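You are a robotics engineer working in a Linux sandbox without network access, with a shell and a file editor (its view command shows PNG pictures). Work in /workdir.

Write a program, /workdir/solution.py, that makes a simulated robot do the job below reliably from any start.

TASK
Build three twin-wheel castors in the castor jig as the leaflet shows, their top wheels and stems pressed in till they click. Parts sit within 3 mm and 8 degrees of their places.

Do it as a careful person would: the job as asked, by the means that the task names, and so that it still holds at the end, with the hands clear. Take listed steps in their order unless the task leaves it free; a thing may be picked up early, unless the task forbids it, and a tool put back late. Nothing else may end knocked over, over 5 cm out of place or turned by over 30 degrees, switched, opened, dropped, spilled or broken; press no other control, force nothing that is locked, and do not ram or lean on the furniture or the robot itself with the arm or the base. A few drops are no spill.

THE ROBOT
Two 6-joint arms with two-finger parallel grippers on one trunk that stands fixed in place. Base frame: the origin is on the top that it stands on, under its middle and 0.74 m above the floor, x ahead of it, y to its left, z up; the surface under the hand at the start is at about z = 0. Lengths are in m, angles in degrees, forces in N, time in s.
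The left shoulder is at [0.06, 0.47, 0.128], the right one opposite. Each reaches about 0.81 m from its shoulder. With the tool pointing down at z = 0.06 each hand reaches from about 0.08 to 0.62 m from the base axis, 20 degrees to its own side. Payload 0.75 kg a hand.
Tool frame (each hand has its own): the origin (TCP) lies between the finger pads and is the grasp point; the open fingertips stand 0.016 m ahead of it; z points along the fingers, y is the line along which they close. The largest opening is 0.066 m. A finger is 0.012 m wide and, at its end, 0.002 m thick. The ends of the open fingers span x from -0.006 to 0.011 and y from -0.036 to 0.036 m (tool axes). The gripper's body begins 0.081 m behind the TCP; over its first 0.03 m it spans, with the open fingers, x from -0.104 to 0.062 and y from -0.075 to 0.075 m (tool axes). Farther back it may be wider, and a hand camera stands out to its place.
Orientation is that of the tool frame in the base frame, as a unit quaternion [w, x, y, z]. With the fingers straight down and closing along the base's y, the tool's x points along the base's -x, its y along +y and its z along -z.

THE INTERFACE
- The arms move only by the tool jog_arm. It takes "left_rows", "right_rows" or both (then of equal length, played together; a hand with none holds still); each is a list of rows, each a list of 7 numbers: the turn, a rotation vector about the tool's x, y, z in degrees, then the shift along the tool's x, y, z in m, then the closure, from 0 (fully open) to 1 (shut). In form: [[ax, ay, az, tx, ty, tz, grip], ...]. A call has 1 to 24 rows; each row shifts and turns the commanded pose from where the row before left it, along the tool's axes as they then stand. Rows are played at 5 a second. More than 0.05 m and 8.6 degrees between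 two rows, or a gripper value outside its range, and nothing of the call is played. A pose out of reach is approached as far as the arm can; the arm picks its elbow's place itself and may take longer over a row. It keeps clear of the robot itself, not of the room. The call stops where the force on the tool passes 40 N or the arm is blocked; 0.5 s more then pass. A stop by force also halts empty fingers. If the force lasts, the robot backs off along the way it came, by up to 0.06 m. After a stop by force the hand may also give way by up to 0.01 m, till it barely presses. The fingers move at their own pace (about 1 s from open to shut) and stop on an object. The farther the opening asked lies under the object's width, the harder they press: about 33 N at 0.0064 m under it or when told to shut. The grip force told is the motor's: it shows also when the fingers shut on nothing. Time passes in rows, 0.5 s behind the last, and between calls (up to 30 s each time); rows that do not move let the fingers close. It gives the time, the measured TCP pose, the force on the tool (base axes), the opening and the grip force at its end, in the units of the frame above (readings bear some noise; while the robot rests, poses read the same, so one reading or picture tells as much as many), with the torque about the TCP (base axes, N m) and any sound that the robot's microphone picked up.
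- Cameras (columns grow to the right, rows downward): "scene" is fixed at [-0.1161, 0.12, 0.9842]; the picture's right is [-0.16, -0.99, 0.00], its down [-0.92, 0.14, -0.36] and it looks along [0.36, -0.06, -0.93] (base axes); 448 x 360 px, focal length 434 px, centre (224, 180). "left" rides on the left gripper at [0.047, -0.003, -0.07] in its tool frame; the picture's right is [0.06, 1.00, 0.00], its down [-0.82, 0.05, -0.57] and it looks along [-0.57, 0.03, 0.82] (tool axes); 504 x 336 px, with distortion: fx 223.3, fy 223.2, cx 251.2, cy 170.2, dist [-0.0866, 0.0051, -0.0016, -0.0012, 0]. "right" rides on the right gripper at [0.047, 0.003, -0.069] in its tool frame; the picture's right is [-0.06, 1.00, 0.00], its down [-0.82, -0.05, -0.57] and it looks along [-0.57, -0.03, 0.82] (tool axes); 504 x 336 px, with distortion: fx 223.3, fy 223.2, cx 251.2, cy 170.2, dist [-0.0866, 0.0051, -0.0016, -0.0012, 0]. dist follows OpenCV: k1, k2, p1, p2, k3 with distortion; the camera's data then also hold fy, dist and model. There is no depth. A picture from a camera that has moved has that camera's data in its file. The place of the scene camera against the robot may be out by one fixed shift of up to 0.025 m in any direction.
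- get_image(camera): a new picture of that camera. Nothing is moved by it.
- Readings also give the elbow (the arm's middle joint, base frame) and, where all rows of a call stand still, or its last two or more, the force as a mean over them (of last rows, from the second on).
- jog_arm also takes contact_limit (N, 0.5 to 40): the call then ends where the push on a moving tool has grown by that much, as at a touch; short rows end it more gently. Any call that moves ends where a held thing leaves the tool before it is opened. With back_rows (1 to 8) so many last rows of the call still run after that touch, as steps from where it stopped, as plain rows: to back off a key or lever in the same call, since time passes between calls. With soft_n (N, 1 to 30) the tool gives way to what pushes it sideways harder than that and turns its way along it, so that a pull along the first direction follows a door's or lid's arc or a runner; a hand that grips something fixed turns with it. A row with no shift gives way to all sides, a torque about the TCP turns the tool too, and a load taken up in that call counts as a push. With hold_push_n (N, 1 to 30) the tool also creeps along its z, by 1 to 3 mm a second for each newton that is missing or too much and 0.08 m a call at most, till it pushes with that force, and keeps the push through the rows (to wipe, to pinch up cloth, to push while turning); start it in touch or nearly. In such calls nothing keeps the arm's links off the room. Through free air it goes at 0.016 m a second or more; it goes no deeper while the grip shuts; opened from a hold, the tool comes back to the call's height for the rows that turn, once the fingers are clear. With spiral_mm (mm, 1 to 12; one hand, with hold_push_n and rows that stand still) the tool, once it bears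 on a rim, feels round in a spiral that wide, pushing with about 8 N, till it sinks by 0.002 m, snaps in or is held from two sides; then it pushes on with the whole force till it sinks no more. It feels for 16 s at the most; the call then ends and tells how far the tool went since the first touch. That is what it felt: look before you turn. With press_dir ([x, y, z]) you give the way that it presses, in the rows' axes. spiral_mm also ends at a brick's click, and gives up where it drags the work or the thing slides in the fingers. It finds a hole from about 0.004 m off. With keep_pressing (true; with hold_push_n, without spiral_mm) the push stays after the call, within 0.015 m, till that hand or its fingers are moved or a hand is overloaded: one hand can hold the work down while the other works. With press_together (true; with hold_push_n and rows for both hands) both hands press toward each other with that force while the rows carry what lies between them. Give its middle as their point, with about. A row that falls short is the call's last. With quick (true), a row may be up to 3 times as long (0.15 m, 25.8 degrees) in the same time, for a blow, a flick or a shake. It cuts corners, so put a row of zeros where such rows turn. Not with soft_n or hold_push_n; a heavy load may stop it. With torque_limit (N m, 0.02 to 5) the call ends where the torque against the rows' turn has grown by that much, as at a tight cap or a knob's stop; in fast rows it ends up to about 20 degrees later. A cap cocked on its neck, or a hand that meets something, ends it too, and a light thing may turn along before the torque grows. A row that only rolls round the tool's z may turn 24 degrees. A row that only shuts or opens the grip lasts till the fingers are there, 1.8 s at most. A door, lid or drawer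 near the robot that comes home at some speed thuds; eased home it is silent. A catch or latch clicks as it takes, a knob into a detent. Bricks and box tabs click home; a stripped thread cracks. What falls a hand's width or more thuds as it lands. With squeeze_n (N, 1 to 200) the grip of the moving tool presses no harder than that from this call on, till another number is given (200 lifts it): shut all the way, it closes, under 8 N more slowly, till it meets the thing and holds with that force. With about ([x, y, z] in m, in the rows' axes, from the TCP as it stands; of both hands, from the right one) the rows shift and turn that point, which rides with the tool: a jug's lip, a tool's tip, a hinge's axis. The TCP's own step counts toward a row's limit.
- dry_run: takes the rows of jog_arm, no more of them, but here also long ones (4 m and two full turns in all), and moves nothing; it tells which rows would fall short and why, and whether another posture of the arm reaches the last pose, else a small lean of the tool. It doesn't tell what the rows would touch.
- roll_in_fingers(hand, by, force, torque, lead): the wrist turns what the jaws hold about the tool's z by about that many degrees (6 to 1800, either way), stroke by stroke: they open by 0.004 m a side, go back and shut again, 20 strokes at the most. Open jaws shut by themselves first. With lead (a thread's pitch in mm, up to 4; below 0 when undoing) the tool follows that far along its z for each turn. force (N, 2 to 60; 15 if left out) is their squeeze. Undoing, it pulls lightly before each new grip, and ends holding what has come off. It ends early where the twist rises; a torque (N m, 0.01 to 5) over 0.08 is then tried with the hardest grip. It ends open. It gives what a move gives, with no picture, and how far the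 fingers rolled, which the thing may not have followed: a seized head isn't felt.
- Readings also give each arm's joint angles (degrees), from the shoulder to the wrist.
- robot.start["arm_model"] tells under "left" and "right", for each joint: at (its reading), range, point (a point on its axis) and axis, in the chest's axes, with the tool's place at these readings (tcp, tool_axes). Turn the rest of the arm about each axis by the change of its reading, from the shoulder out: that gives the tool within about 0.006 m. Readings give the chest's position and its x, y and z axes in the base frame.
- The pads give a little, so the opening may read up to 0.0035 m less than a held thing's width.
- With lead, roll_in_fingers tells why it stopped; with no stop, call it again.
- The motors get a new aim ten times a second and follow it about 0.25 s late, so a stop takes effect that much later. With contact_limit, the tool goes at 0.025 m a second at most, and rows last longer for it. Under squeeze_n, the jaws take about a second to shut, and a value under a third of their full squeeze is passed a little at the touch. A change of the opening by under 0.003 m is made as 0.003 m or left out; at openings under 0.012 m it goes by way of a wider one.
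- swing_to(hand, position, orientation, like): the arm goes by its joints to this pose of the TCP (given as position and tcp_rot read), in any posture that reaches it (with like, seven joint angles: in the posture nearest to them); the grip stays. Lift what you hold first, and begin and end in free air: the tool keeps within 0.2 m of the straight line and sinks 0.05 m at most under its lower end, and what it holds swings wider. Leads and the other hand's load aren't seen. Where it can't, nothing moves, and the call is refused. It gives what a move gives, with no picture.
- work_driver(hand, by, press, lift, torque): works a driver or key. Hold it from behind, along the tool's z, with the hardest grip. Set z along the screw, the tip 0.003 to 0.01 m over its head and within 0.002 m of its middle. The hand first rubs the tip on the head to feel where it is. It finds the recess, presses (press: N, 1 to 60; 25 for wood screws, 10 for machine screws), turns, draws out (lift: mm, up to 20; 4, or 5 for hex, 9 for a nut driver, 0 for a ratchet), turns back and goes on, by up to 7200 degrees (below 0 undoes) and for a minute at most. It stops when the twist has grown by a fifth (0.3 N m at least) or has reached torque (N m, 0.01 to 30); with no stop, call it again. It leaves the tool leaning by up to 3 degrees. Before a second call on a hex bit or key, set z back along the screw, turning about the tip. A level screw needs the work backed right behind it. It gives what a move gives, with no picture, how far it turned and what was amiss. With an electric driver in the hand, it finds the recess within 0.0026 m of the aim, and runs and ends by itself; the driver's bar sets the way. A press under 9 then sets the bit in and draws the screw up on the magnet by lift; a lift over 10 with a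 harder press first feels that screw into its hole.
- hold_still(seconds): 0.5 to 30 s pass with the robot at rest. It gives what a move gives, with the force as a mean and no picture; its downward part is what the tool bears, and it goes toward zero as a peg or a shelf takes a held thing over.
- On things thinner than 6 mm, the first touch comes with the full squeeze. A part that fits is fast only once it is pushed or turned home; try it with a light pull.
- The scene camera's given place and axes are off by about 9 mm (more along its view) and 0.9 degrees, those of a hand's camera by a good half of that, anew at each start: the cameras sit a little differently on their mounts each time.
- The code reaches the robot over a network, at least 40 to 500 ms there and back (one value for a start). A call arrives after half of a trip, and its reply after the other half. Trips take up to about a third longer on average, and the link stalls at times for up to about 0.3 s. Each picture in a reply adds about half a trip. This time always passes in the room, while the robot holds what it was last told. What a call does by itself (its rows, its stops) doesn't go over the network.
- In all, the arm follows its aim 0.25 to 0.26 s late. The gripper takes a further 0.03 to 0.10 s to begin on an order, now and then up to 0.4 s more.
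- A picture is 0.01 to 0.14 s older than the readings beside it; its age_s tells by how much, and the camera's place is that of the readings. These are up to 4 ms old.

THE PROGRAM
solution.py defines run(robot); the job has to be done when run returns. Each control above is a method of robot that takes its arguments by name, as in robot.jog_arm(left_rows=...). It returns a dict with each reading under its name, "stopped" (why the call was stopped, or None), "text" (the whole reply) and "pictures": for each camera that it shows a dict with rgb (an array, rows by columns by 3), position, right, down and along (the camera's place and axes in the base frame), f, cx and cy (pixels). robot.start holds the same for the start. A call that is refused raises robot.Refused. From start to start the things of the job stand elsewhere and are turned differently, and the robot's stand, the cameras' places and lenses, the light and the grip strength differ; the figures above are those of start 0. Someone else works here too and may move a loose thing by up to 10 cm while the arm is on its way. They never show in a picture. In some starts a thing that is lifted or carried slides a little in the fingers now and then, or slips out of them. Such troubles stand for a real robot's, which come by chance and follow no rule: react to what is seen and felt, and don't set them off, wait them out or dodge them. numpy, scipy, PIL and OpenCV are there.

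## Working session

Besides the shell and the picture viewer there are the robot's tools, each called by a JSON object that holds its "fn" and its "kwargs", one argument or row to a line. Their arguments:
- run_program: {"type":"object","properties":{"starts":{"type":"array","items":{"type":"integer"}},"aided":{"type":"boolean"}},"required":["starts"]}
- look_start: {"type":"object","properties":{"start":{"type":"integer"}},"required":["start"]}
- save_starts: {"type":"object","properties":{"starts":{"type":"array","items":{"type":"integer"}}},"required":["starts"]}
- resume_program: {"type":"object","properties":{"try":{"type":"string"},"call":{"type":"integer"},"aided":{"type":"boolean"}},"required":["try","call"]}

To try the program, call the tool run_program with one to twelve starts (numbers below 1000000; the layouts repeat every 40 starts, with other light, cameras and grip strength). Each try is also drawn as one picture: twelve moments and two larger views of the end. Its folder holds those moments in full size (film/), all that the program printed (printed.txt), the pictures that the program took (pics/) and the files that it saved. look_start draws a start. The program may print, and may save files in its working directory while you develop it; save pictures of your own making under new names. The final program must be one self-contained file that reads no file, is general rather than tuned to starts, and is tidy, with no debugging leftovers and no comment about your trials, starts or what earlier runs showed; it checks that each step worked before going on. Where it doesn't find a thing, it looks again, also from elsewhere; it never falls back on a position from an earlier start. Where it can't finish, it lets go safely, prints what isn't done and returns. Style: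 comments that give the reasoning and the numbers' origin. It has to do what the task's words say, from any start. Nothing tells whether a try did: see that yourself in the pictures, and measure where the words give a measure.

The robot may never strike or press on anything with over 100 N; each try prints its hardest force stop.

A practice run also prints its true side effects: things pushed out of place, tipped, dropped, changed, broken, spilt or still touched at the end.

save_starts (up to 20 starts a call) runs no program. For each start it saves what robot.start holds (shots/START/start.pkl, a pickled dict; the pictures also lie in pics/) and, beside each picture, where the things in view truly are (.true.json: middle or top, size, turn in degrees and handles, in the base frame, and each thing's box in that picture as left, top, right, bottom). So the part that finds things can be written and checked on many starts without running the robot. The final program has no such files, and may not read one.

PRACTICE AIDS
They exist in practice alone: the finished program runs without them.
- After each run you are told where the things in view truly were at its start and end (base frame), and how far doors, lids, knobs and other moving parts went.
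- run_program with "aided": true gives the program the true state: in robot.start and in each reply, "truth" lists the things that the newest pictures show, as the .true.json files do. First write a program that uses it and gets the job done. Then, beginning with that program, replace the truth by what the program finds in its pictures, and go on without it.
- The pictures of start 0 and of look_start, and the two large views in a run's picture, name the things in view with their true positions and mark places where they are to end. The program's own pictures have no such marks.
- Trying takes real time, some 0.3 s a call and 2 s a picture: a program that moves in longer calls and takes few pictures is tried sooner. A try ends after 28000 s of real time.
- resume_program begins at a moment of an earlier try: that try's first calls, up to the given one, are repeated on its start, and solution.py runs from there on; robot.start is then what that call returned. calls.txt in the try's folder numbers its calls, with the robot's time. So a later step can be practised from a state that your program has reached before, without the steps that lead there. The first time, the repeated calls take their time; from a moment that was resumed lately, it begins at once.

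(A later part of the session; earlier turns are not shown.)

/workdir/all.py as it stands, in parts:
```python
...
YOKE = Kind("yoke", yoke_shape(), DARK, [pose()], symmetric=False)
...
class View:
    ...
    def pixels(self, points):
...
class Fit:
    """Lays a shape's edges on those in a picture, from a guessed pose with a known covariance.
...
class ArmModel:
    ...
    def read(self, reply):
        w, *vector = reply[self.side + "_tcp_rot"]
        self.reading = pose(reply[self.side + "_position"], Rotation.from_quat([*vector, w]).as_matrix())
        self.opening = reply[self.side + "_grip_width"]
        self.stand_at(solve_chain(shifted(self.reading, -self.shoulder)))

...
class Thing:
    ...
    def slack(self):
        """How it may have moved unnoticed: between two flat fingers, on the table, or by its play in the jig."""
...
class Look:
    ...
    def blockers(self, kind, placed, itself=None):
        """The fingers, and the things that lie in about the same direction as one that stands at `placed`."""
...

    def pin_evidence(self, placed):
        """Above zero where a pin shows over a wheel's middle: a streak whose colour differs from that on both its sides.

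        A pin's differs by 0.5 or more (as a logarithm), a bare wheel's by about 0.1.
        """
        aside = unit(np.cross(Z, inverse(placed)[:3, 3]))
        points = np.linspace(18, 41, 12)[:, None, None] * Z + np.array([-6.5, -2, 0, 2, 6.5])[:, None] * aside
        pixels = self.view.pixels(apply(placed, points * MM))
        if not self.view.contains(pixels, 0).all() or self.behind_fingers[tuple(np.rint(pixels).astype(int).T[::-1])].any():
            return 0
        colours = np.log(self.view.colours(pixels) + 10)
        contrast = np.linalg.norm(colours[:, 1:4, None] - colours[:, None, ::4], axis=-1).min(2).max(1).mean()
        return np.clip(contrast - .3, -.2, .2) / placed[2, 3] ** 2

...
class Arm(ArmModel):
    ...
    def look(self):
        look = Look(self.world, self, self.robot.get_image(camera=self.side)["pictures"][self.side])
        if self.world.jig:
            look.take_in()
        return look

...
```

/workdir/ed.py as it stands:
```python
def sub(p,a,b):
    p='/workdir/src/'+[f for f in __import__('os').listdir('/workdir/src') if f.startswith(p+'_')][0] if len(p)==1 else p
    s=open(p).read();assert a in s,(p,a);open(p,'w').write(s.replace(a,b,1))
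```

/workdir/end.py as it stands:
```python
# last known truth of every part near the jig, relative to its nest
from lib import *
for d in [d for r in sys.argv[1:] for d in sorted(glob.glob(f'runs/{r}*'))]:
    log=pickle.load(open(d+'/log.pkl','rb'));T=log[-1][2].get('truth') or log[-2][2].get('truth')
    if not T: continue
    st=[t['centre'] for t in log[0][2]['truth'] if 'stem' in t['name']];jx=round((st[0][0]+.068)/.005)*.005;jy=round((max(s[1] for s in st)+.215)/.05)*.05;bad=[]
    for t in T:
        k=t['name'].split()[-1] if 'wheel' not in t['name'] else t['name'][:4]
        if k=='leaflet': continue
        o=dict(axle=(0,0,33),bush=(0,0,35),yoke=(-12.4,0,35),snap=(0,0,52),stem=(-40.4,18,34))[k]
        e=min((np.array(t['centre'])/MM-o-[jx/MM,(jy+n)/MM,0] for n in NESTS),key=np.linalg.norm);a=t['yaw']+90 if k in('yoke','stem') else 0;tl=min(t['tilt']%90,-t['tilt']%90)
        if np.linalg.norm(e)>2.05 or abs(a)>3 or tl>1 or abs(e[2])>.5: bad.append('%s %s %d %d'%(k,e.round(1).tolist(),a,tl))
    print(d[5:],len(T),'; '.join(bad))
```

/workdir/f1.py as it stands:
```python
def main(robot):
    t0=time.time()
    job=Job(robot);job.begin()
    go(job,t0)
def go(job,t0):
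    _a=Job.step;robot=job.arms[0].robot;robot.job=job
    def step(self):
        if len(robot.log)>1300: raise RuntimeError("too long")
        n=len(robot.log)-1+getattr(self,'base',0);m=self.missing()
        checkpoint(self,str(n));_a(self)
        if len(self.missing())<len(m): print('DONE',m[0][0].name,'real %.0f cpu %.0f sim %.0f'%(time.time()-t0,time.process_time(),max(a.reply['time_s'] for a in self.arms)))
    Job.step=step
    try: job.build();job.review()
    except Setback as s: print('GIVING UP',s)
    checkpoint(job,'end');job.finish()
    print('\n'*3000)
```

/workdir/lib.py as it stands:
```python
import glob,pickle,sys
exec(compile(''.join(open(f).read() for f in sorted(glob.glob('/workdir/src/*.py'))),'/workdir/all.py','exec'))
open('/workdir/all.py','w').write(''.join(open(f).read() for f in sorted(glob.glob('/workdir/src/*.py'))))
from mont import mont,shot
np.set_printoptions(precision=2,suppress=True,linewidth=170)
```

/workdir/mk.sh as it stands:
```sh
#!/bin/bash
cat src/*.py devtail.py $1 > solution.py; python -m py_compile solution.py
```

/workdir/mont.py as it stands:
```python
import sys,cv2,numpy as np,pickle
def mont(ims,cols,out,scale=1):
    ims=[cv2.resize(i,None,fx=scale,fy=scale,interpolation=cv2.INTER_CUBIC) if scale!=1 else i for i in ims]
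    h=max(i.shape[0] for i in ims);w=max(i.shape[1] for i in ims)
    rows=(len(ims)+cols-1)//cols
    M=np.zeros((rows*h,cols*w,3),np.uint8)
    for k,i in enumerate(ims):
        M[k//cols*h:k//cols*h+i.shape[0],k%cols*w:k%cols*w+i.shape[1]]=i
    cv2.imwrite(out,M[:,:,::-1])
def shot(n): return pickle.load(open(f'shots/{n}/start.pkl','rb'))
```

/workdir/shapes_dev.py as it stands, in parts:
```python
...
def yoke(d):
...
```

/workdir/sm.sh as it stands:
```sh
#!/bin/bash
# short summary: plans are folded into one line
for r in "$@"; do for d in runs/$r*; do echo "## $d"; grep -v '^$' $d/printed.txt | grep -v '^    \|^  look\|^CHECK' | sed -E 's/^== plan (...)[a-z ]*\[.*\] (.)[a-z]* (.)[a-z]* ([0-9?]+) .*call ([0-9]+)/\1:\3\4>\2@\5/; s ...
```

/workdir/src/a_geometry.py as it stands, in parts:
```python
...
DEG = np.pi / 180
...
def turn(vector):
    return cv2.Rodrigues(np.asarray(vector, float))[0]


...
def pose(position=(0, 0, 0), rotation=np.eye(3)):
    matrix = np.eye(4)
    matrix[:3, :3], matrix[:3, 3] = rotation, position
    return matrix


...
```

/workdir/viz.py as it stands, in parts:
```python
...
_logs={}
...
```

View /workdir/v/a.png

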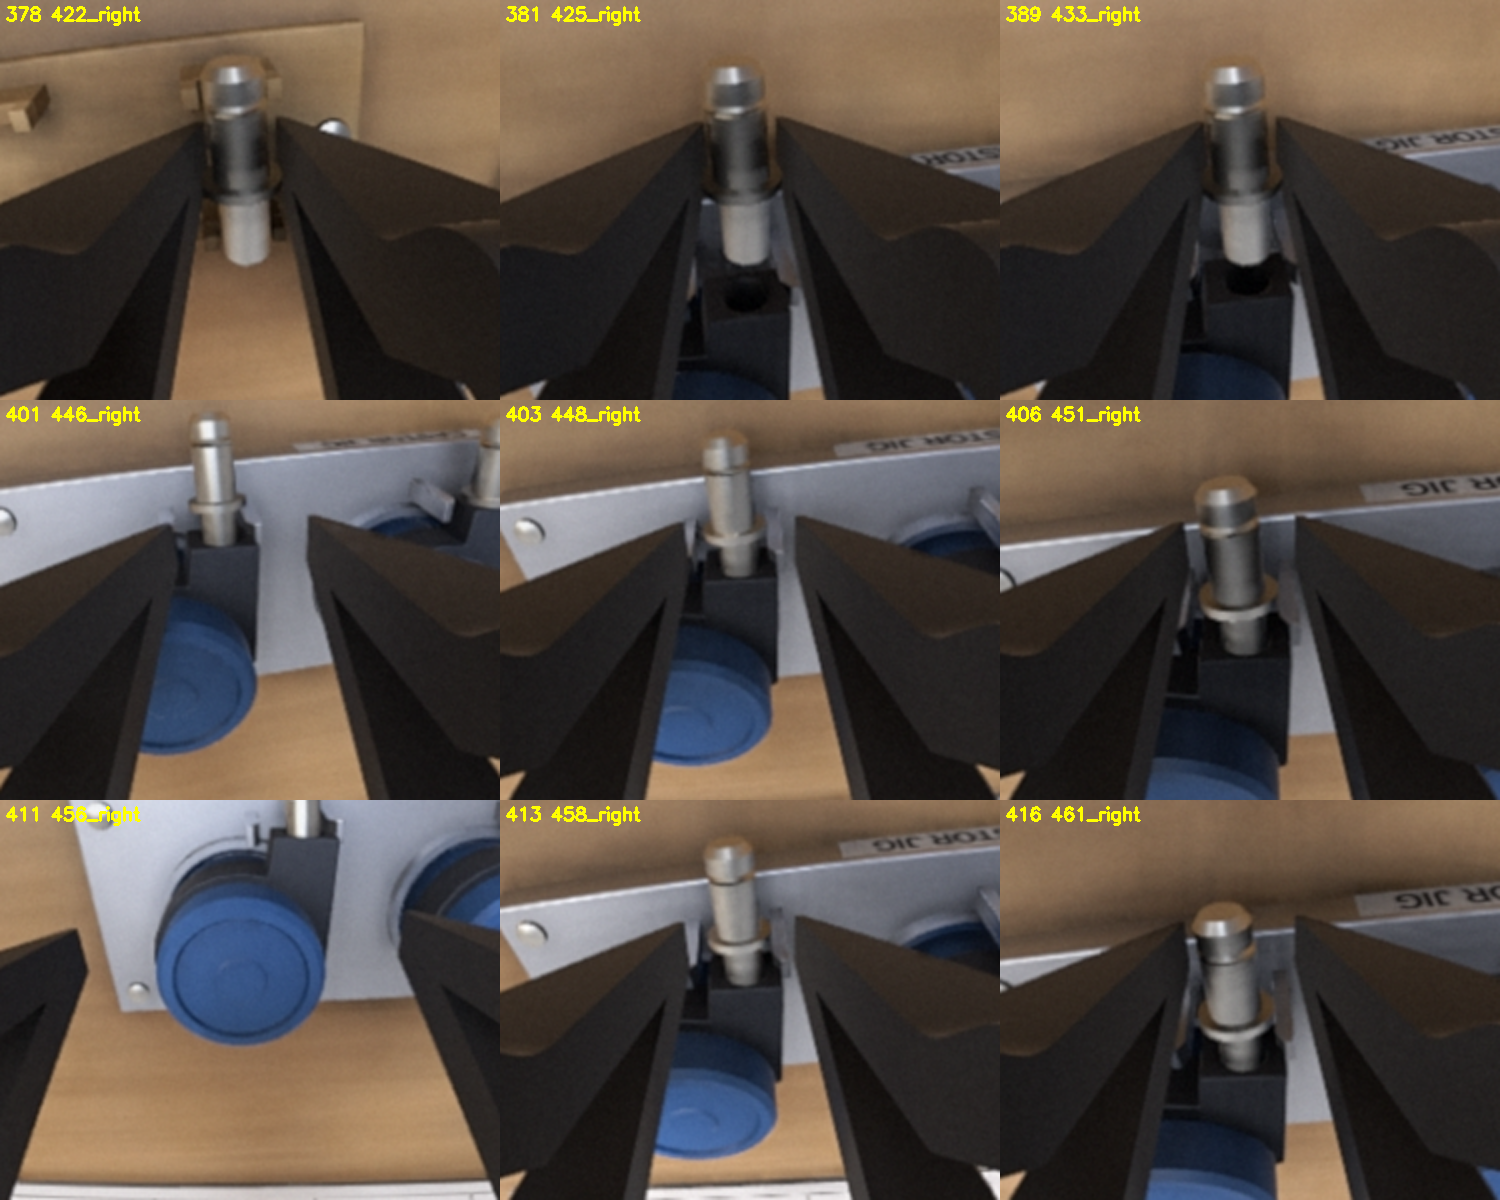

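```bash
cd /workdir && python - <<'EOF'
from ed import sub
sub('i',"    # A hand that is turned about has the socket behind its camera's back, so that costs more.\n","    # A hand that is turned about can't see into the socket, so that costs more.\n")
EOF
./mk.sh f1.py; cat s.sh pp.sh ts.py; for f in runs/02[6-8]*/printed.txt runs/034*/printed.txt; do awk -v f=$f '/== plan/{k=$3; g=$(NF-3); a=$(NF-4)} /^miss/{print k,a,g}' $f; done | sort | uniq -c; grep -h "== plan" runs/02[6-8]*/printed.txt runs/034*/printed.txt | awk '{print $3,$(NF-4),$(NF-3)}' | grep stem | sort | uniq -c
```

```text
#!/bin/bash
./sm.sh "$@" | sed -E 's/[a-z]{3}:[lr][0-9]+>[lmr]@[0-9]+ ✓/✓/g; s/ (axle wheel|bush|yoke|top wheel|stem) is not where it was\./ N/g; s/ (axle wheel|bush|yoke|top wheel|stem) has slipped from the fingers\./ SLIP/g; s/ (axle wheel|bush|yoke|top wheel|stem) has to be taken another way\./ WAY/g; s/fingers have not closed well on the [a-z ]*\./GRIP/g; s/✓ /✓/g; s/(left|right) arm was stopped in row [0-9]+ [^0-9]*([0-9]+) N .the readings are from [a-z]*/STOP\2/g; s/Setback: no [a-z ]* can be taken where it lies./NOWAY/g' | cut -c1-${W:-900}
#!/bin/bash
# pp.sh RUN from to
grep -v '^$' $(ls -d runs/$1*|head -1)/printed.txt | awk -v a=$2 -v b=$3 '($1=="steer"||$1=="look"){n=$2} n>=a&&n<=b' | grep -v CHECK | sed -E 's/ +/ /g; s/\[ /[/g; s/steer //' | cut -c1-140
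# truth of the thing nearest the tool, in the read tool frame
from lib import *
run=sys.argv[1];a,b=map(int,sys.argv[2:4]);key=sys.argv[4]
log=pickle.load(open(sorted(glob.glob(f'runs/{run}*'))[0]+'/log.pkl','rb'))
for n in range(a,b):
    name,k,r=log[n]
    if name!='jog_arm': continue
    s='left' if 'left_rows' in k else 'right';w,*v=r[s+'_tcp_rot'];T=pose(r[s+'_position'],Rotation.from_quat([*v,w]).as_matrix())
    ts=[t for t in r.get('truth',[]) if key in t['name']]
    if not ts: continue
    t=min(ts,key=lambda t:np.linalg.norm(t['centre']-T[:3,3]))
    print(n,len(k[s+'_rows']),'w%.1f'%(r[s+'_grip_width']/MM),np.array(t['centre'])/MM,t['yaw'],t['tilt'],'in tool',(apply(inverse(T),t['centre'])/MM).round(),r.get('heard') or '',r['stopped'] or '')
      2 axle left 0
      3 axle right 0
      2 stem left 0
      6 stem left 1
      8 stem right 0
     13 stem right 1
      8 stem right 4
      6 top right 0
      8 top right 1
      1 top right 6
     10 yoke left 0
      1 yoke left 1
      1 yoke left 16
      1 yoke left 19
      2 yoke right 0
      2 stem left 0
     12 stem left 1
      1 stem left ?
     92 stem right 0
     49 stem right 1
      1 stem right 2
      1 stem right 4
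      1 stem right 5
      2 stem right ?
```

{"fn": "run_program", "kwargs": {
  "starts": [1004,1044,1084,1124,1011,1051],
  "aided": true
}}

```text
start 1004: the program ran to its end; ended at 865 s after 553 calls; force stops 0; side effects: none; picture: runs/036_start1004/film.png
truly, at the start (base frame, m): axle wheel middle [0.522, 0.352, 0.021], turned 43.0 degrees; brass bush middle [0.129, 0.296, 0.008], turned 131.0 degrees; castor yoke middle [0.374, 0.225, 0.008], turned -89.0 degrees; axle wheel middle [0.295, 0.337, 0.021], turned -112.0 degrees; brass bush middle [0.512, 0.509, 0.008], turned 32.0 degrees; castor yoke middle [0.398, 0.388, 0.008], turned -100.0 degrees; axle wheel middle [0.165, 0.167, 0.021], turned -13.0 degrees; brass bush middle [0.379, 0.101, 0.008], turned 124.0 degrees; castor yoke middle [0.301, 0.502, 0.008], turned -77.0 degrees; snap wheel middle [0.377, -0.049, 0.008], turned -149.0 degrees; castor stem middle [0.237, -0.114, 0.021], turned -90.0 degrees; snap wheel middle [0.337, -0.151, 0.008], turned 173.0 degrees; castor stem middle [0.237, -0.161, 0.021], turned -90.0 degrees; snap wheel middle [0.299, -0.308, 0.008], turned -162.0 degrees; castor stem middle [0.237, -0.206, 0.021], turned -90.0 degrees; leaflet middle [0.544, 0.046, 0.133], turned -92.0 degrees
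truly, at the end (base frame, m): axle wheel middle [0.305, 0.015, 0.033], turned -105.0 degrees; castor yoke middle [0.292, 0.015, 0.035], turned -91.0 degrees; axle wheel middle [0.305, 0.099, 0.033], turned -140.0 degrees; castor yoke middle [0.293, 0.099, 0.035], turned -90.0 degrees; axle wheel middle [0.305, 0.185, 0.033], turned 15.0 degrees; castor yoke middle [0.293, 0.185, 0.035], turned -90.0 degrees; snap wheel middle [0.305, 0.099, 0.052], turned -136.0 degrees; castor stem middle [0.265, 0.203, 0.034], turned -90.0 degrees; snap wheel middle [0.305, 0.185, 0.052], turned 125.0 degrees; castor stem middle [0.265, 0.117, 0.034], turned -90.0 degrees; snap wheel middle [0.305, 0.015, 0.052], turned -116.0 degrees; castor stem middle [0.265, 0.033, 0.034], turned -90.0 degrees

start 1044: the program ran to its end; ended at 879 s after 519 calls; force stops 0; side effects: none; picture: runs/036_start1044/film.png
truly, at the start (base frame, m): axle wheel middle [0.522, 0.352, 0.021], turned 43.0 degrees; castor yoke middle [0.374, 0.225, 0.008], turned -89.0 degrees; axle wheel middle [0.295, 0.337, 0.021], turned -112.0 degrees; brass bush middle [0.512, 0.509, 0.008], turned 32.0 degrees; castor yoke middle [0.399, 0.388, 0.008], turned -100.0 degrees; axle wheel middle [0.165, 0.167, 0.021], turned -13.0 degrees; brass bush middle [0.379, 0.1, 0.008], turned 124.0 degrees; castor yoke middle [0.301, 0.502, 0.008], turned -77.0 degrees; snap wheel middle [0.377, -0.049, 0.008], turned -149.0 degrees; castor stem middle [0.237, -0.115, 0.021], turned -90.0 degrees; snap wheel middle [0.337, -0.151, 0.008], turned 173.0 degrees; castor stem middle [0.237, -0.161, 0.021], turned -90.0 degrees; snap wheel middle [0.298, -0.308, 0.008], turned -162.0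 degrees; castor stem middle [0.237, -0.206, 0.021], turned -90.0 degrees; leaflet middle [0.544, 0.046, 0.133], turned -92.0 degrees
truly, at the end (base frame, m): axle wheel middle [0.306, 0.015, 0.033], turned -17.0 degrees; castor yoke middle [0.293, 0.015, 0.035], turned -91.0 degrees; axle wheel middle [0.306, 0.1, 0.033], turned -142.0 degrees; castor yoke middle [0.293, 0.099, 0.035], turned -90.0 degrees; axle wheel middle [0.306, 0.185, 0.033], turned 14.0 degrees; castor yoke middle [0.293, 0.184, 0.035], turned -90.0 degrees; snap wheel middle [0.306, 0.1, 0.052], turned -138.0 degrees; castor stem middle [0.266, 0.203, 0.034], turned -90.0 degrees; snap wheel middle [0.306, 0.185, 0.052], turned 156.0 degrees; castor stem middle [0.265, 0.117, 0.034], turned -90.0 degrees; snap wheel middle [0.306, 0.015, 0.052], turned -118.0 degrees; castor stem middle [0.265, 0.033, 0.034], turned -90.0 degrees

start 1084: the program ran to its end; ended at 830 s after 506 calls; force stops 0; side effects: none; picture: runs/036_start1084/film.png
truly, at the start (base frame, m): axle wheel middle [0.522, 0.352, 0.021], turned 43.0 degrees; brass bush middle [0.129, 0.296, 0.008], turned 131.0 degrees; castor yoke middle [0.374, 0.225, 0.008], turned -89.0 degrees; axle wheel middle [0.295, 0.337, 0.021], turned -112.0 degrees; brass bush middle [0.512, 0.509, 0.008], turned 32.0 degrees; castor yoke middle [0.399, 0.388, 0.008], turned -100.0 degrees; axle wheel middle [0.165, 0.167, 0.021], turned -13.0 degrees; brass bush middle [0.379, 0.1, 0.008], turned 124.0 degrees; castor yoke middle [0.301, 0.502, 0.008], turned -77.0 degrees; snap wheel middle [0.377, -0.049, 0.008], turned -149.0 degrees; castor stem middle [0.237, -0.115, 0.021], turned -90.0 degrees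; snap wheel middle [0.337, -0.151, 0.008], turned 173.0 degrees; castor stem middle [0.237, -0.161, 0.021], turned -90.0 degrees; snap wheel middle [0.298, -0.308, 0.008], turned -162.0 degrees; castor stem middle [0.237, -0.206, 0.021], turned -90.0 degrees; leaflet middle [0.544, 0.046, 0.133], turned -92.0 degrees
truly, at the end (base frame, m): axle wheel middle [0.306, 0.015, 0.033], turned -20.0 degrees; castor yoke middle [0.293, 0.015, 0.035], turned -90.0 degrees; axle wheel middle [0.306, 0.1, 0.033], turned -145.0 degrees; castor yoke middle [0.293, 0.099, 0.035], turned -90.0 degrees; axle wheel middle [0.306, 0.185, 0.033], turned 17.0 degrees; castor yoke middle [0.294, 0.184, 0.035], turned -90.0 degrees; snap wheel middle [0.306, 0.1, 0.052], turned -136.0 degrees; castor stem middle [0.265, 0.202, 0.034], turned -89.0 degrees; snap wheel middle [0.306, 0.185, 0.052], turned 142.0 degrees; castor stem middle [0.265, 0.033, 0.034], turned -91.0 degrees; snap wheel middle [0.306, 0.015, 0.052], turned -136.0 degrees; castor stem middle [0.265, 0.117, 0.034], turned -90.0 degrees

start 1124: the program ran to its end; ended at 1009 s after 587 calls; force stops 0; side effects: none; picture: runs/036_start1124/film.png
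truly, at the start (base frame, m): axle wheel middle [0.522, 0.352, 0.021], turned 43.0 degrees; brass bush middle [0.129, 0.296, 0.008], turned 131.0 degrees; castor yoke middle [0.374, 0.225, 0.008], turned -89.0 degrees; axle wheel middle [0.295, 0.337, 0.021], turned -112.0 degrees; castor yoke middle [0.398, 0.388, 0.008], turned -100.0 degrees; axle wheel middle [0.165, 0.167, 0.021], turned -13.0 degrees; brass bush middle [0.379, 0.101, 0.008], turned 124.0 degrees; castor yoke middle [0.301, 0.502, 0.008], turned -77.0 degrees; snap wheel middle [0.377, -0.049, 0.008], turned -149.0 degrees; castor stem middle [0.237, -0.114, 0.021], turned -90.0 degrees; snap wheel middle [0.337, -0.151, 0.008], turned 173.0 degrees; castor stem middle [0.237, -0.161, 0.021], turned -90.0 degrees; snap wheel middle [0.299, -0.308, 0.008], turned -162.0 degrees; castor stem middle [0.237, -0.206, 0.021], turned -90.0 degrees; leaflet middle [0.544, 0.046, 0.133], turned -92.0 degrees
truly, at the end (base frame, m): axle wheel middle [0.306, 0.1, 0.033], turned -18.0 degrees; castor yoke middle [0.293, 0.016, 0.035], turned -90.0 degrees; axle wheel middle [0.305, 0.015, 0.033], turned -142.0 degrees; castor yoke middle [0.293, 0.1, 0.035], turned -90.0 degrees; axle wheel middle [0.306, 0.185, 0.033], turned 15.0 degrees; castor yoke middle [0.293, 0.185, 0.035], turned -90.0 degrees; snap wheel middle [0.306, 0.1, 0.052], turned -136.0 degrees; castor stem middle [0.265, 0.203, 0.034], turned -90.0 degrees; snap wheel middle [0.306, 0.185, 0.052], turned 143.0 degrees; castor stem middle [0.265, 0.118, 0.034], turned -91.0 degrees; snap wheel middle [0.305, 0.015, 0.052], turned -132.0 degrees; castor stem middle [0.265, 0.034, 0.034], turned -91.0 degrees

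start 1011: the program ran to its end; ended at 851 s after 578 calls; force stops 0; side effects: none; picture: runs/036_start1011/film.png
truly, at the start (base frame, m): axle wheel middle [0.195, 0.11, 0.021], turned -113.0 degrees; brass bush middle [0.402, 0.259, 0.008], turned -163.0 degrees; castor yoke middle [0.425, 0.314, 0.008], turned -99.0 degrees; axle wheel middle [0.428, 0.03, 0.021], turned -12.0 degrees; brass bush middle [0.377, 0.393, 0.008], turned -28.0 degrees; castor yoke middle [0.469, 0.407, 0.008], turned -66.0 degrees; axle wheel middle [0.033, 0.331, 0.021], turned -4.0 degrees; brass bush middle [0.385, 0.183, 0.008], turned -169.0 degrees; castor yoke middle [0.348, 0.488, 0.008], turned -57.0 degrees; snap wheel middle [0.13, -0.209, 0.008], turned 104.0 degrees; castor stem middle [0.237, -0.115, 0.021], turned -90.0 degrees; snap wheel middle [0.375, -0.074, 0.008], turned -111.0 degrees; castor stem middle [0.237, -0.161, 0.021], turned -90.0 degrees; snap wheel middle [0.36, -0.152, 0.008], turned -77.0 degrees; castor stem middle [0.237, -0.206, 0.021], turned -90.0 degrees; leaflet middle [0.594, 0.048, 0.133], turned -86.0 degrees
truly, at the end (base frame, m): axle wheel middle [0.306, 0.184, 0.033], turned -98.0 degrees; castor yoke middle [0.293, 0.015, 0.035], turned -90.0 degrees; axle wheel middle [0.306, 0.015, 0.033], turned -24.0 degrees; castor yoke middle [0.293, 0.184, 0.035], turned -91.0 degrees; axle wheel middle [0.305, 0.1, 0.033], turned 40.0 degrees; castor yoke middle [0.293, 0.1, 0.035], turned -91.0 degrees; snap wheel middle [0.306, 0.015, 0.052], turned 94.0 degrees; castor stem middle [0.265, 0.203, 0.034], turned -91.0 degrees; snap wheel middle [0.306, 0.184, 0.052], turned -154.0 degrees; castor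 stem middle [0.265, 0.034, 0.034], turned -90.0 degrees; snap wheel middle [0.305, 0.1, 0.052], turned -120.0 degrees; castor stem middle [0.265, 0.118, 0.034], turned -90.0 degrees

start 1051: the program ran to its end; ended at 727 s after 517 calls; force stops 0; side effects: none; picture: runs/036_start1051/film.png
truly, at the start (base frame, m): axle wheel middle [0.195, 0.11, 0.021], turned -113.0 degrees; brass bush middle [0.402, 0.259, 0.008], turned -163.0 degrees; castor yoke middle [0.425, 0.314, 0.008], turned -99.0 degrees; axle wheel middle [0.428, 0.03, 0.021], turned -12.0 degrees; brass bush middle [0.377, 0.393, 0.008], turned -28.0 degrees; castor yoke middle [0.469, 0.407, 0.008], turned -66.0 degrees; axle wheel middle [0.033, 0.331, 0.021], turned -4.0 degrees; brass bush middle [0.385, 0.183, 0.008], turned -169.0 degrees; castor yoke middle [0.348, 0.488, 0.008], turned -57.0 degrees; snap wheel middle [0.13, -0.209, 0.008], turned 104.0 degrees; castor stem middle [0.237, -0.115, 0.021], turned -90.0 degrees; snap wheel middle [0.375, -0.074, 0.008], turned -111.0 degrees; castor stem middle [0.237, -0.161, 0.021], turned -90.0 degrees; snap wheel middle [0.36, -0.152, 0.008], turned -77.0 degrees; castor stem middle [0.237, -0.206, 0.021], turned -90.0 degrees; leaflet middle [0.594, 0.048, 0.133], turned -86.0 degrees
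truly, at the end (base frame, m): axle wheel middle [0.306, 0.184, 0.033], turned -98.0 degrees; castor yoke middle [0.293, 0.1, 0.035], turned -90.0 degrees; axle wheel middle [0.306, 0.015, 0.033], turned -27.0 degrees; castor yoke middle [0.293, 0.015, 0.035], turned -90.0 degrees; axle wheel middle [0.306, 0.099, 0.033], turned 26.0 degrees; castor yoke middle [0.293, 0.184, 0.035], turned -90.0 degrees; snap wheel middle [0.306, 0.015, 0.052], turned 92.0 degrees; castor stem middle [0.265, 0.202, 0.034], turned -90.0 degrees; snap wheel middle [0.306, 0.184, 0.052], turned -148.0 degrees; castor stem middle [0.265, 0.033, 0.034], turned -90.0 degrees; snap wheel middle [0.306, 0.1, 0.052], turned -104.0 degrees; castor stem middle [0.265, 0.118, 0.034], turned -90.0 degrees
```

```bash
cd /workdir && ./s.sh 036; python end.py 036
```

```text
## runs/036_start1004
✓✓✓✓✓✓✓✓✓✓top:r2>m@272 T@283 ✓top:l2>m@317 miss8 miss6 ✓ste:r0>r@353 miss14 ✓chk1 chk1 ✓ste:l0>l@492 miss14 ✓chk1 chk1 chk1 
## runs/036_start1011
✓✓✓chk1 ✓✓✓✓✓yok:l7>m@229 N EX@232(0/90,z8,e3) ✓✓top:r2>m@297 T@306 ✓top:r2>m@342 T@353 ✓ste:r0>r@387 miss13 miss16 ✓chk1 ✓ste:r0>m@509 miss17 ✓chk1 chk1 chk1 
## runs/036_start1044
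✓✓✓✓✓✓✓✓✓✓top:r2>m@277 T@287 ✓✓✓✓✓chk1 chk1 chk1 
## runs/036_start1051
✓✓✓chk1 ✓bus:l0>m@128 miss27 ✓✓✓✓✓✓top:r2>m@270 T@280 ✓top:r2>m@316 T@332 ✓✓✓✓chk1 chk1 chk1 
## runs/036_start1084
✓✓✓✓✓✓✓yok:l0>m@192 miss13 ✓✓✓top:r2>m@265 T@274 ✓top:l2>m@309 miss10 ✓✓✓✓chk1 chk1 chk1 
## runs/036_start1124
✓✓✓✓✓✓✓✓✓✓top:r2>m@262 T@271 ✓✓✓ste:r0>m@380 WAY ste:r0>m@384 GRIP EX@397(90/90,z21,e7) ste:r0>m@406 stem has shifted in the fingers. T@417 chk1 EX@427(83/97,z8,e5) ✓ste:r1>m@486 stem has shifted in the fingers. T@498 chk1 EX@511(83/97,z8,e5) ste:r1>m@521 miss15 ✓chk1 chk1 chk1 
036_start1004 15 
036_start1011 15 
036_start1044 14 yoke [0.4, -1.0, 0.0] 0 2; stem [0.4, -1.0, 0.0] 0 2
036_start1051 14 
036_start1084 14 
036_start1124 14 
```

```bash
cd /workdir && cat bi.py lib.py; ./pp.sh 036_start1004 358 392; ./pp.sh 036_start1011 392 430
```

```text
from viz import *
from viz import _logs
import re
from collections import defaultdict
B=defaultdict(list)
for d in [d for r in sys.argv[1:] for d in sorted(glob.glob(f'runs/{r}*'))]:
    if d.endswith('028_start60'): continue
    log=getlog(d);txt=open(d+'/printed.txt').read()
    for blk in txt.split('== plan ')[1:]:
        m=re.match(r'(\w+).*\] (\w+) (\w+) (\S+)',blk);k,side,g=m[1],m[3],m[4]
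        if k not in('yoke','bush','top') or 'T@' in blk.split('miss')[0] or 'DROP' in blk or g=='?': continue
        parts=blk.split('CHECKPOINT')
        if len(parts)<2: continue
        E=[]
        for s in re.finditer(r'steer (\d+) \[(.*?)\].*z (\S+)',parts[1].split('miss')[0]):
            if float(s[3])<dict(yoke=44.5,bush=54.5,top=54.5)[k]: continue
            r=log[int(s[1])][2];p=np.array(r[side+'_position']);T=r['truth'];e=np.array(s[2].split(),float)
            try: t,a=[min([t for t in T if key in t['name']],key=lambda t:np.linalg.norm(t['centre']-p)) for key in(k.replace('top','snap'),'axle')]
            except ValueError: continue
            c=np.array(t['centre'])/MM+(turn(Z*(t['yaw']+90)*DEG)@[12.45,.2,0] if k=='yoke' else 0)
            E.append((c-np.array(a['centre'])/MM)[:2]-e[:2])
        if E and abs(np.mean(E,0)).max()<5: B[k,side[0],int(g)//7].append([*np.mean(E,0),parts[1].count('miss')])
    _logs.clear()
for k in sorted(B): b=np.array(B[k]);print(k,len(b),b.mean(0),b.std(0)[:2],np.bincount(b[:,2].astype(int)))
import glob,pickle,sys
exec(compile(''.join(open(f).read() for f in sorted(glob.glob('/workdir/src/*.py'))),'/workdir/all.py','exec'))
open('/workdir/all.py','w').write(''.join(open(f).read() for f in sorted(glob.glob('/workdir/src/*.py'))))
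from mont import mont,shot
np.set_printoptions(precision=2,suppress=True,linewidth=170)
 358 [0.8 0.3 -0.1 -0.6 -0.2 0.4] 134 push 0 [-1.9, -0.6, 2.6] z 13.0 x 223.5 
 look 359 right st st st 
 360 [-0.5 -0.6 -0.3 -0.7 0.1 0.3] 134 push 0 [-0.1, 3.2, -3.7] z 12.8 x 222.2 
 361 [1. 0.4 0.7 -0.5 -0.4 0.4] 34 push 0 [3.0, 4.7, -3.1] z 13.8 x 223.8 
 362 [-1.1 0.1 0.7 -0.4 0.2 0. ] 134 push 0 [-2.3, -1.6, 2.7] z 13.8 x 221.7 
 363 [0.5 -0.2 -0. -0.5 -0.3 0.4] 134 push 0 [-2.2, -3.0, 2.6] z 13.0 x 223.2 
 look 365 right st st st* held [0.4 -0. 0.2 0. 0.1 -0.1] 14.5
 look 368 right ji to* st* yo* held [-0. -0. -0. 0. -0. -0.1] 14.5
 369 [0.8 -0.4 -0.5 0.5 -0.3 -0.7] 0134 push 0 [2.3, 9.7, -3.8] z 34.5 x 255.6 
 370 [0.1 -0.6 0.3 1.1 -0.1 -0.1] 01345 push 0 [2.0, 9.5, -2.7] z 35.3 x 261.2 
 371 [-5. 0.8 -2.4 1.8 -0.2 0.1] 0134 push 0 [-1.5, -1.0, -0.5] z 32.6 x 261.7 
miss14
 look 374 right ji to* st* yo* held [0.5 0. -0.6 -0. -6.3 -0. ] 14.4
 375 [2.7 -0. 0.8 2.7 -0.4 -0.4] 01345 push 0 [-5.8, -12.4, -0.2] z 35.9 x 257.6 
 376 [0.6 -0.7 0.9 2.6 0.1 -0.5] 134 push 0 [-2.7, -7.1, 0.9] z 35.9 x 255.5 
 377 [1.1 0.4 0.1 2.7 0. -0.5] 134 push 0 [-1.8, -4.0, 0.2] z 35.1 x 255.9 
 378 [-1.2 -0.1 -0.1 -0.2 -0.3 0.8] 1234 push 0 [-3.1, -8.2, 1.5] z 35.0 x 260.3 
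 379 [-4.6 1.5 0.1 0.4 0.2 0.5] 034 push 0 [-6.4, -11.4, 0.0] z 35.1 x 261.2 
 380 [4. -1.5 1.2 0.1 -0.3 -0.4] 012345 push 1 [-7.6, -16.0, -0.4] z 36.3 x 270.7 
 look 384 right ji le to* st yo* 
 look 387 left ji le to* to* yo* yo* 
 388 [-0.2 0.4 1.9 -0.1 0.2 0.1] 1345 push 0 [-3.2, 6.6, 0.5] z 43.6 x 240.3 
 389 [0.6 -1.8 2.2 0.3 0.3 -0. ] 134 push 0 [-0.9, 1.8, 2.6] z 28.0 x 241.1 
 390 [0.3 -1. 1.2 0.5 0.5 -0. ] 134 push 0 [-1.9, 2.4, 2.5] z 26.9 x 240.7 
 391 [0.3 -0.9 0.8 0.5 0.5 -0. ] 134 push 0 [-1.5, 3.3, 1.5] z 26.5 x 240.7 
 392 [0.2 -0.8 0.7 0.6 0.5 -0. ] 134 push 0 [-0.7, 2.7, 2.4] z 26.4 x 240.6 
 393 [-0.1 0.1 -0. -0.3 0.4 -0.3] 134 push 0 [-3.8, -5.3, 2.4] z 12.9 x 227.1 
 look 394 right ji st st st 
 look 396 right ji st st st* held [-0.3 0. -0.2 -0. -0.2 0.1] 14.6
 look 399 right ji le yo* to* st* held [-0. 0. -0. -0. -0.1 0.1] 14.6
 400 [0.8 -0.3 -0.4 0.4 -0.2 -0.5] 0134 push 0 [0.0, 0.8, 3.2] z 34.4 x 258.6 
 401 [-1.1 -0.8 -0.5 0.9 0.2 0.3] 01345 push 0 [1.6, 5.6, -1.6] z 34.3 x 263.0 
 402 [-3.5 0.7 0.1 1.4 -0.4 0.4] 034 push 0 [1.4, 6.9, -2.3] z 35.0 x 265.0 
 403 [-5. 2.1 -0.2 1.9 -0.3 0.1] 0134 push 0 [0.2, 6.1, 3.8] z 34.7 x 265.5 
miss13
 look 406 right ji le yo* to* st* held [0. -0. 0. -0. -0. -0.] 14.6
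 407 [0.8 0.4 0.6 0.6 -0.6 -0.2] 345 push 0 [1.9, 4.0, -1.1] z 35.4 x 260.0 
 408 [-2.4 0.7 -2. 1.1 0.3 0.3] 01345 push 0 [-4.0, -7.8, 1.3] z 32.9 x 263.1 
 409 [-4.7 1.4 -2. 1.3 0.1 0.3] 0134 push 0 [2.1, 10.9, -3.8] z 32.8 x 263.8 
miss16
 look 412 right ji le yo* to* st* held [-0. -0. 0. -0. -0. -0.1] 14.6
 413 [-0.1 -0.1 0.2 -0. -0.4 0.4] 134 push 0 [-1.1, -3.5, 1.0] z 35.0 x 259.2 
 414 [-1. -1.1 0. 0.3 -0.2 -0.2] 0134 push 0 [-5.4, -10.2, -0.9] z 34.8 x 263.7 
 415 [-3. 0.8 0.1 1. -0.3 -0.5] 0134 push 0 [-2.5, -6.6, 1.2] z 34.9 x 266.1 
 416 [-2.3 0. 0.3 1.4 0.4 0.2] 0345 push 0 [-7.1, -14.1, 0.8] z 35.2 x 269.3 
 417 [-0.3 -0.7 0.1 1.6 -0.2 0.3] 0134 push 0 [-3.2, -6.1, 2.2] z 35.0 x 274.6 
 look 421 right ji le yo* st to* st* yo* 
 look 424 left ji le yo* to* 
 425 [0.1 -1.5 3.2 -0.1 0.2 -0.5] 134 push 0 [0.0, 2.1, 2.9] z 44.5 x 246.9 
 426 [-0.2 -0.2 0.2 0.4 0.4 -0.6] 134 push 0 [-1.2, 6.7, 0.3] z 41.5 x 246.5 
 427 [-0.3 2. -2.1 -1.1 0.7 -0.4] 0234 push 0 [0.4, -1.1, 4.0] z 23.2 x 246.5 
 428 [-0.4 2.2 -2.1 -1.1 0.7 -0.4] 134 push 0 [1.0, -2.4, -3.7] z 23.2 x 246.4 
 429 [0.2 0.4 -1.7 -1.6 0.5 -0.3] 134 push 0 [2.0, -6.8, -4.2] z 23.5 x 247.0 
 430 [0.3 0.1 -0.9 -1.7 0.5 -0.3] 134 push 0 [2.0, -6.4, -4.0] z 24.3 x 247.0 
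```

```bash
cd /workdir && cat rs.sh _r.py viz.py sm.sh; python - <<'EOF'
from ed import sub
sub('g','''    def pin_evidence(self, placed):''','''    def swing_of(self, yoke):
        """How far a fitted yoke is turned round its axle from where it is believed to be."""
        def merit(angle):
            placed = self.placed(yoke) @ pose(rotation=turn(Z * angle))
            fit = Fit(self.view, YOKE.shape, placed, yoke.slack(), self.blockers(YOKE, placed, yoke))
            return (fit.merit() - .5) * fit.length

        return max(np.arange(-90, 91, 5) * DEG, key=merit)

    def pin_evidence(self, placed):''')
EOF
cat > sw0.py <<'EOF'
from viz import *
from viz import _logs
import re
for d in [d for r in sys.argv[1:] for d in sorted(glob.glob(f'runs/{r}*'))]:
    txt=open(d+'/printed.txt').read();out=[]
    for m in re.finditer(r'look (\d+) [^\n]*\nchk',txt):
        n=int(m[1]);arm,look=getlook(d,n)
        ys=[t for t in arm.world.things if t.kind.name=='yoke' and isinstance(t.carrier,Thing)]
        if not ys: continue
        y=min(ys,key=lambda t:np.linalg.norm(look.view.pixels(look.placed(t)[:3,3])-[251,145]))
        out.append((n,round(look.swing_of(y)/DEG)))
    print(d,out);_logs.clear()
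EOF
```

```text
#!/bin/bash
# rs.sh RUNDIR CALL [extra.py]: build a solution that resumes from a checkpoint
(sed -n '/^def go/,$p' f1.py; sed "s/RUN/$1/; s/CALL/$2/g" ${3:-r1.py}) > _r.py; ./mk.sh _r.py
def go(job,t0):
    _a=Job.step;robot=job.arms[0].robot;robot.job=job
    def step(self):
        n=len(robot.log)-1+getattr(self,'base',0);m=self.missing()
        checkpoint(self,str(n));_a(self)
        if len(self.missing())<len(m): print('DONE',m[0][0].name,'real %.0f cpu %.0f sim %.0f'%(time.time()-t0,time.process_time(),max(a.reply['time_s'] for a in self.arms)))
    Job.step=step
    try: job.build();job.review()
    except Setback as s: print('GIVING UP',s)
    checkpoint(job,'end');job.finish()
    print('\n'*3000)
def main(robot):
    global MOST_STEPS
    MOST_STEPS=7
    job=restore(robot,'/workdir/runs/028_start59/ck_476.bin',476)
    c=job.castors[1];s=job.world.add(STEM,pose(),np.eye(6)*1e-8);job.seat(s,c,sagging_stem(11*MM))
    go(job,time.time())
from lib import *
def draw(look,sc=2,rot=True):
    v=look.view;im=cv2.resize(np.clip(v.rgb,0,255).astype(np.uint8),None,fx=sc,fy=sc,interpolation=cv2.INTER_CUBIC)
    items=[(t.kind,look.placed(t),t) for t in look.world.things]
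    for k,P,t in items:
        f=Fit.__new__(Fit);f.doubtful_below=-1;f.view=v;f.shape=k.shape;f.placed=P;f.blockers=look.blockers(k,P,t) if t else []
        for u in f.edges(True)[0]: cv2.circle(im,tuple(((u+.5)*sc*16-8).astype(int)),14,(0,255,0) if t in look.measured else (255,255,0) if t is None else(255,0,0),-1,cv2.LINE_AA,4)
    for c in cv2.findContours(look.behind_fingers.astype(np.uint8),1,1)[0]: cv2.polylines(im,[(c*sc).astype(np.int32)],True,(255,0,255))
    return np.rot90(im,2).copy() if rot else im
def show(world):
    for t in world.things:
        P=t.pose();ax=P[:3,2] if t.kind is STEM else P[:3,0]
        print(' ',t.kind.name,(P[:3,3]/MM).round(1),round(heading(ax)/DEG,1),(np.sqrt(np.diag(world.belief.covariance)[t.local.rows])/spread(1,1)).round(2),round(t.evidence))
def showarm(a):
    print(a.side,'off',a.offsets.value/DEG,'sag',a.sag.value[1:5]/DEG,'links',(a.links.value-LINKS)/MM,'\n base',change_between(pose(a.shoulder),a.base.value)/spread(1,1),'hand',change_between(pose(),a.hand.value)/spread(1,1),'mount',a.mount.value[:3,3]/MM)
def crop(look,kind,P,t=None,size=400,margin=1.25,dots=True,mat=False):
    v=look.view;c=apply(P,kind.middle);u=v.pixels(c);r=margin*kind.radius/c[2]*223;sc=size/2/r
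    M=np.array([[sc,0,size/2-u[0]*sc],[0,sc,size/2-u[1]*sc]])
    src=np.array([[0,0,255],[255,200,0],[0,0,0],[255,255,255],[0,0,0],[150,100,50]],np.uint8)[v.materials] if mat else np.clip(v.rgb,0,255).astype(np.uint8)
    im=cv2.warpAffine(src,M,(size,size),flags=cv2.INTER_CUBIC)
    if dots:
        f=Fit.__new__(Fit);f.doubtful_below=-1;f.view=v;f.shape=kind.shape;f.placed=P;f.blockers=look.blockers(kind,P,t)
        px,n,k,_,_=f.edges(True)
        if len(px):
            o,s=v.find_edges(px,n,k,2)
            for p,oo,ss,kk in zip(px,o,s,k): cv2.circle(im,tuple(((p@M[:,:2].T+M[:,2])*16).astype(int)),14 if kk==EITHER else 24,(0,255,0) if abs(oo)<1 and ss>3 else (255,0,0),-1,cv2.LINE_AA,4)
    return np.rot90(im,2).copy()
import lib,io,zlib,os
def loads(b):
    class U(pickle.Unpickler):
        def persistent_load(s,k):
            if k=='Rec': return type('Rec',(),{'__setstate__':lambda s,d:None})
            return getattr(lib,k[:-6]).shape if k.endswith('.shape') else getattr(lib,k)
    return U(io.BytesIO(zlib.decompress(b))).load()
_logs={}
def rundir(run): return run if '/' in run else sorted(glob.glob(f'/workdir/runs/{run}*'))[0]
def getlog(run):
    if run not in _logs: _logs[run]=pickle.load(open(rundir(run)+'/log.pkl','rb'))
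    return _logs[run]
def picture(run,n):
    p=dict(list(getlog(run)[n][2]['pictures'].values())[0]);p['rgb']=cv2.imdecode(p['rgb'],1);return p
def looks(run): return [n for n,e in enumerate(getlog(run)) if e[0]=='get_image']
def relook(run,n,take=True):
    arm=loads(open(rundir(run)+'/look_%04d.bin'%n,'rb').read());lk=Look(arm.world,arm,picture(run,n))
    if take:
        if arm.world.jig: lk.take_in()
    return lk
def label(im,t): cv2.putText(im,str(t),(4,18),0,.6,(255,255,0),2);return im
def near(run,n,dots=True,box=(130,10,380,200),sc=2):
    lk=relook(run,n);x0,y0,x1,y1=box
    im=draw(lk,sc,False) if dots else cv2.resize(np.clip(lk.view.rgb,0,255).astype(np.uint8),None,fx=sc,fy=sc,interpolation=cv2.INTER_CUBIC)
    return label(np.rot90(im[y0*sc:y1*sc,x0*sc:x1*sc],2).copy(),n)
def raw(run,n,box=(150,10,350,170),sc=2.5):
    x0,y0,x1,y1=box;im=np.clip(View(picture(run,n)).rgb*1.2,0,255).astype(np.uint8)[y0:y1,x0:x1]
    return label(np.rot90(cv2.resize(im,None,fx=sc,fy=sc,interpolation=cv2.INTER_CUBIC),2).copy(),n)
if __name__=='__main__':
    run=sys.argv[1];ims=[]
    for a in sys.argv[2:]:
        ims.append(raw(run,int(a[1:])) if a[0]=='c' else label(draw(relook(run,int(a[1:])),1),a) if a[0]=='f' else label(np.rot90(picture(run,int(a[1:]))['rgb'],2).copy(),a) if a[0]=='r' else near(run,abs(int(a)),a[0]!='-'))
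    mont(ims,min(3,len(ims)),'/workdir/v/a.png')
#!/bin/bash
# short summary: plans are folded into one line
for r in "$@"; do for d in runs/$r*; do echo "## $d"; grep -v '^$' $d/printed.txt | grep -v '^    \|^  look\|^CHECK' | sed -E 's/^== plan (...)[a-z ]*\[.*\] (.)[a-z]* (.)[a-z]* ([0-9?]+) .*call ([0-9]+)/\1:\3\4>\2@\5/; s/^DONE.*sim ([0-9]+)/✓/; s/Setback: the //' | grep -v "^/nix\|File \"/nix\|scipy" | cut -c1-120 | tr '\n' ' '; echo; done; done
```

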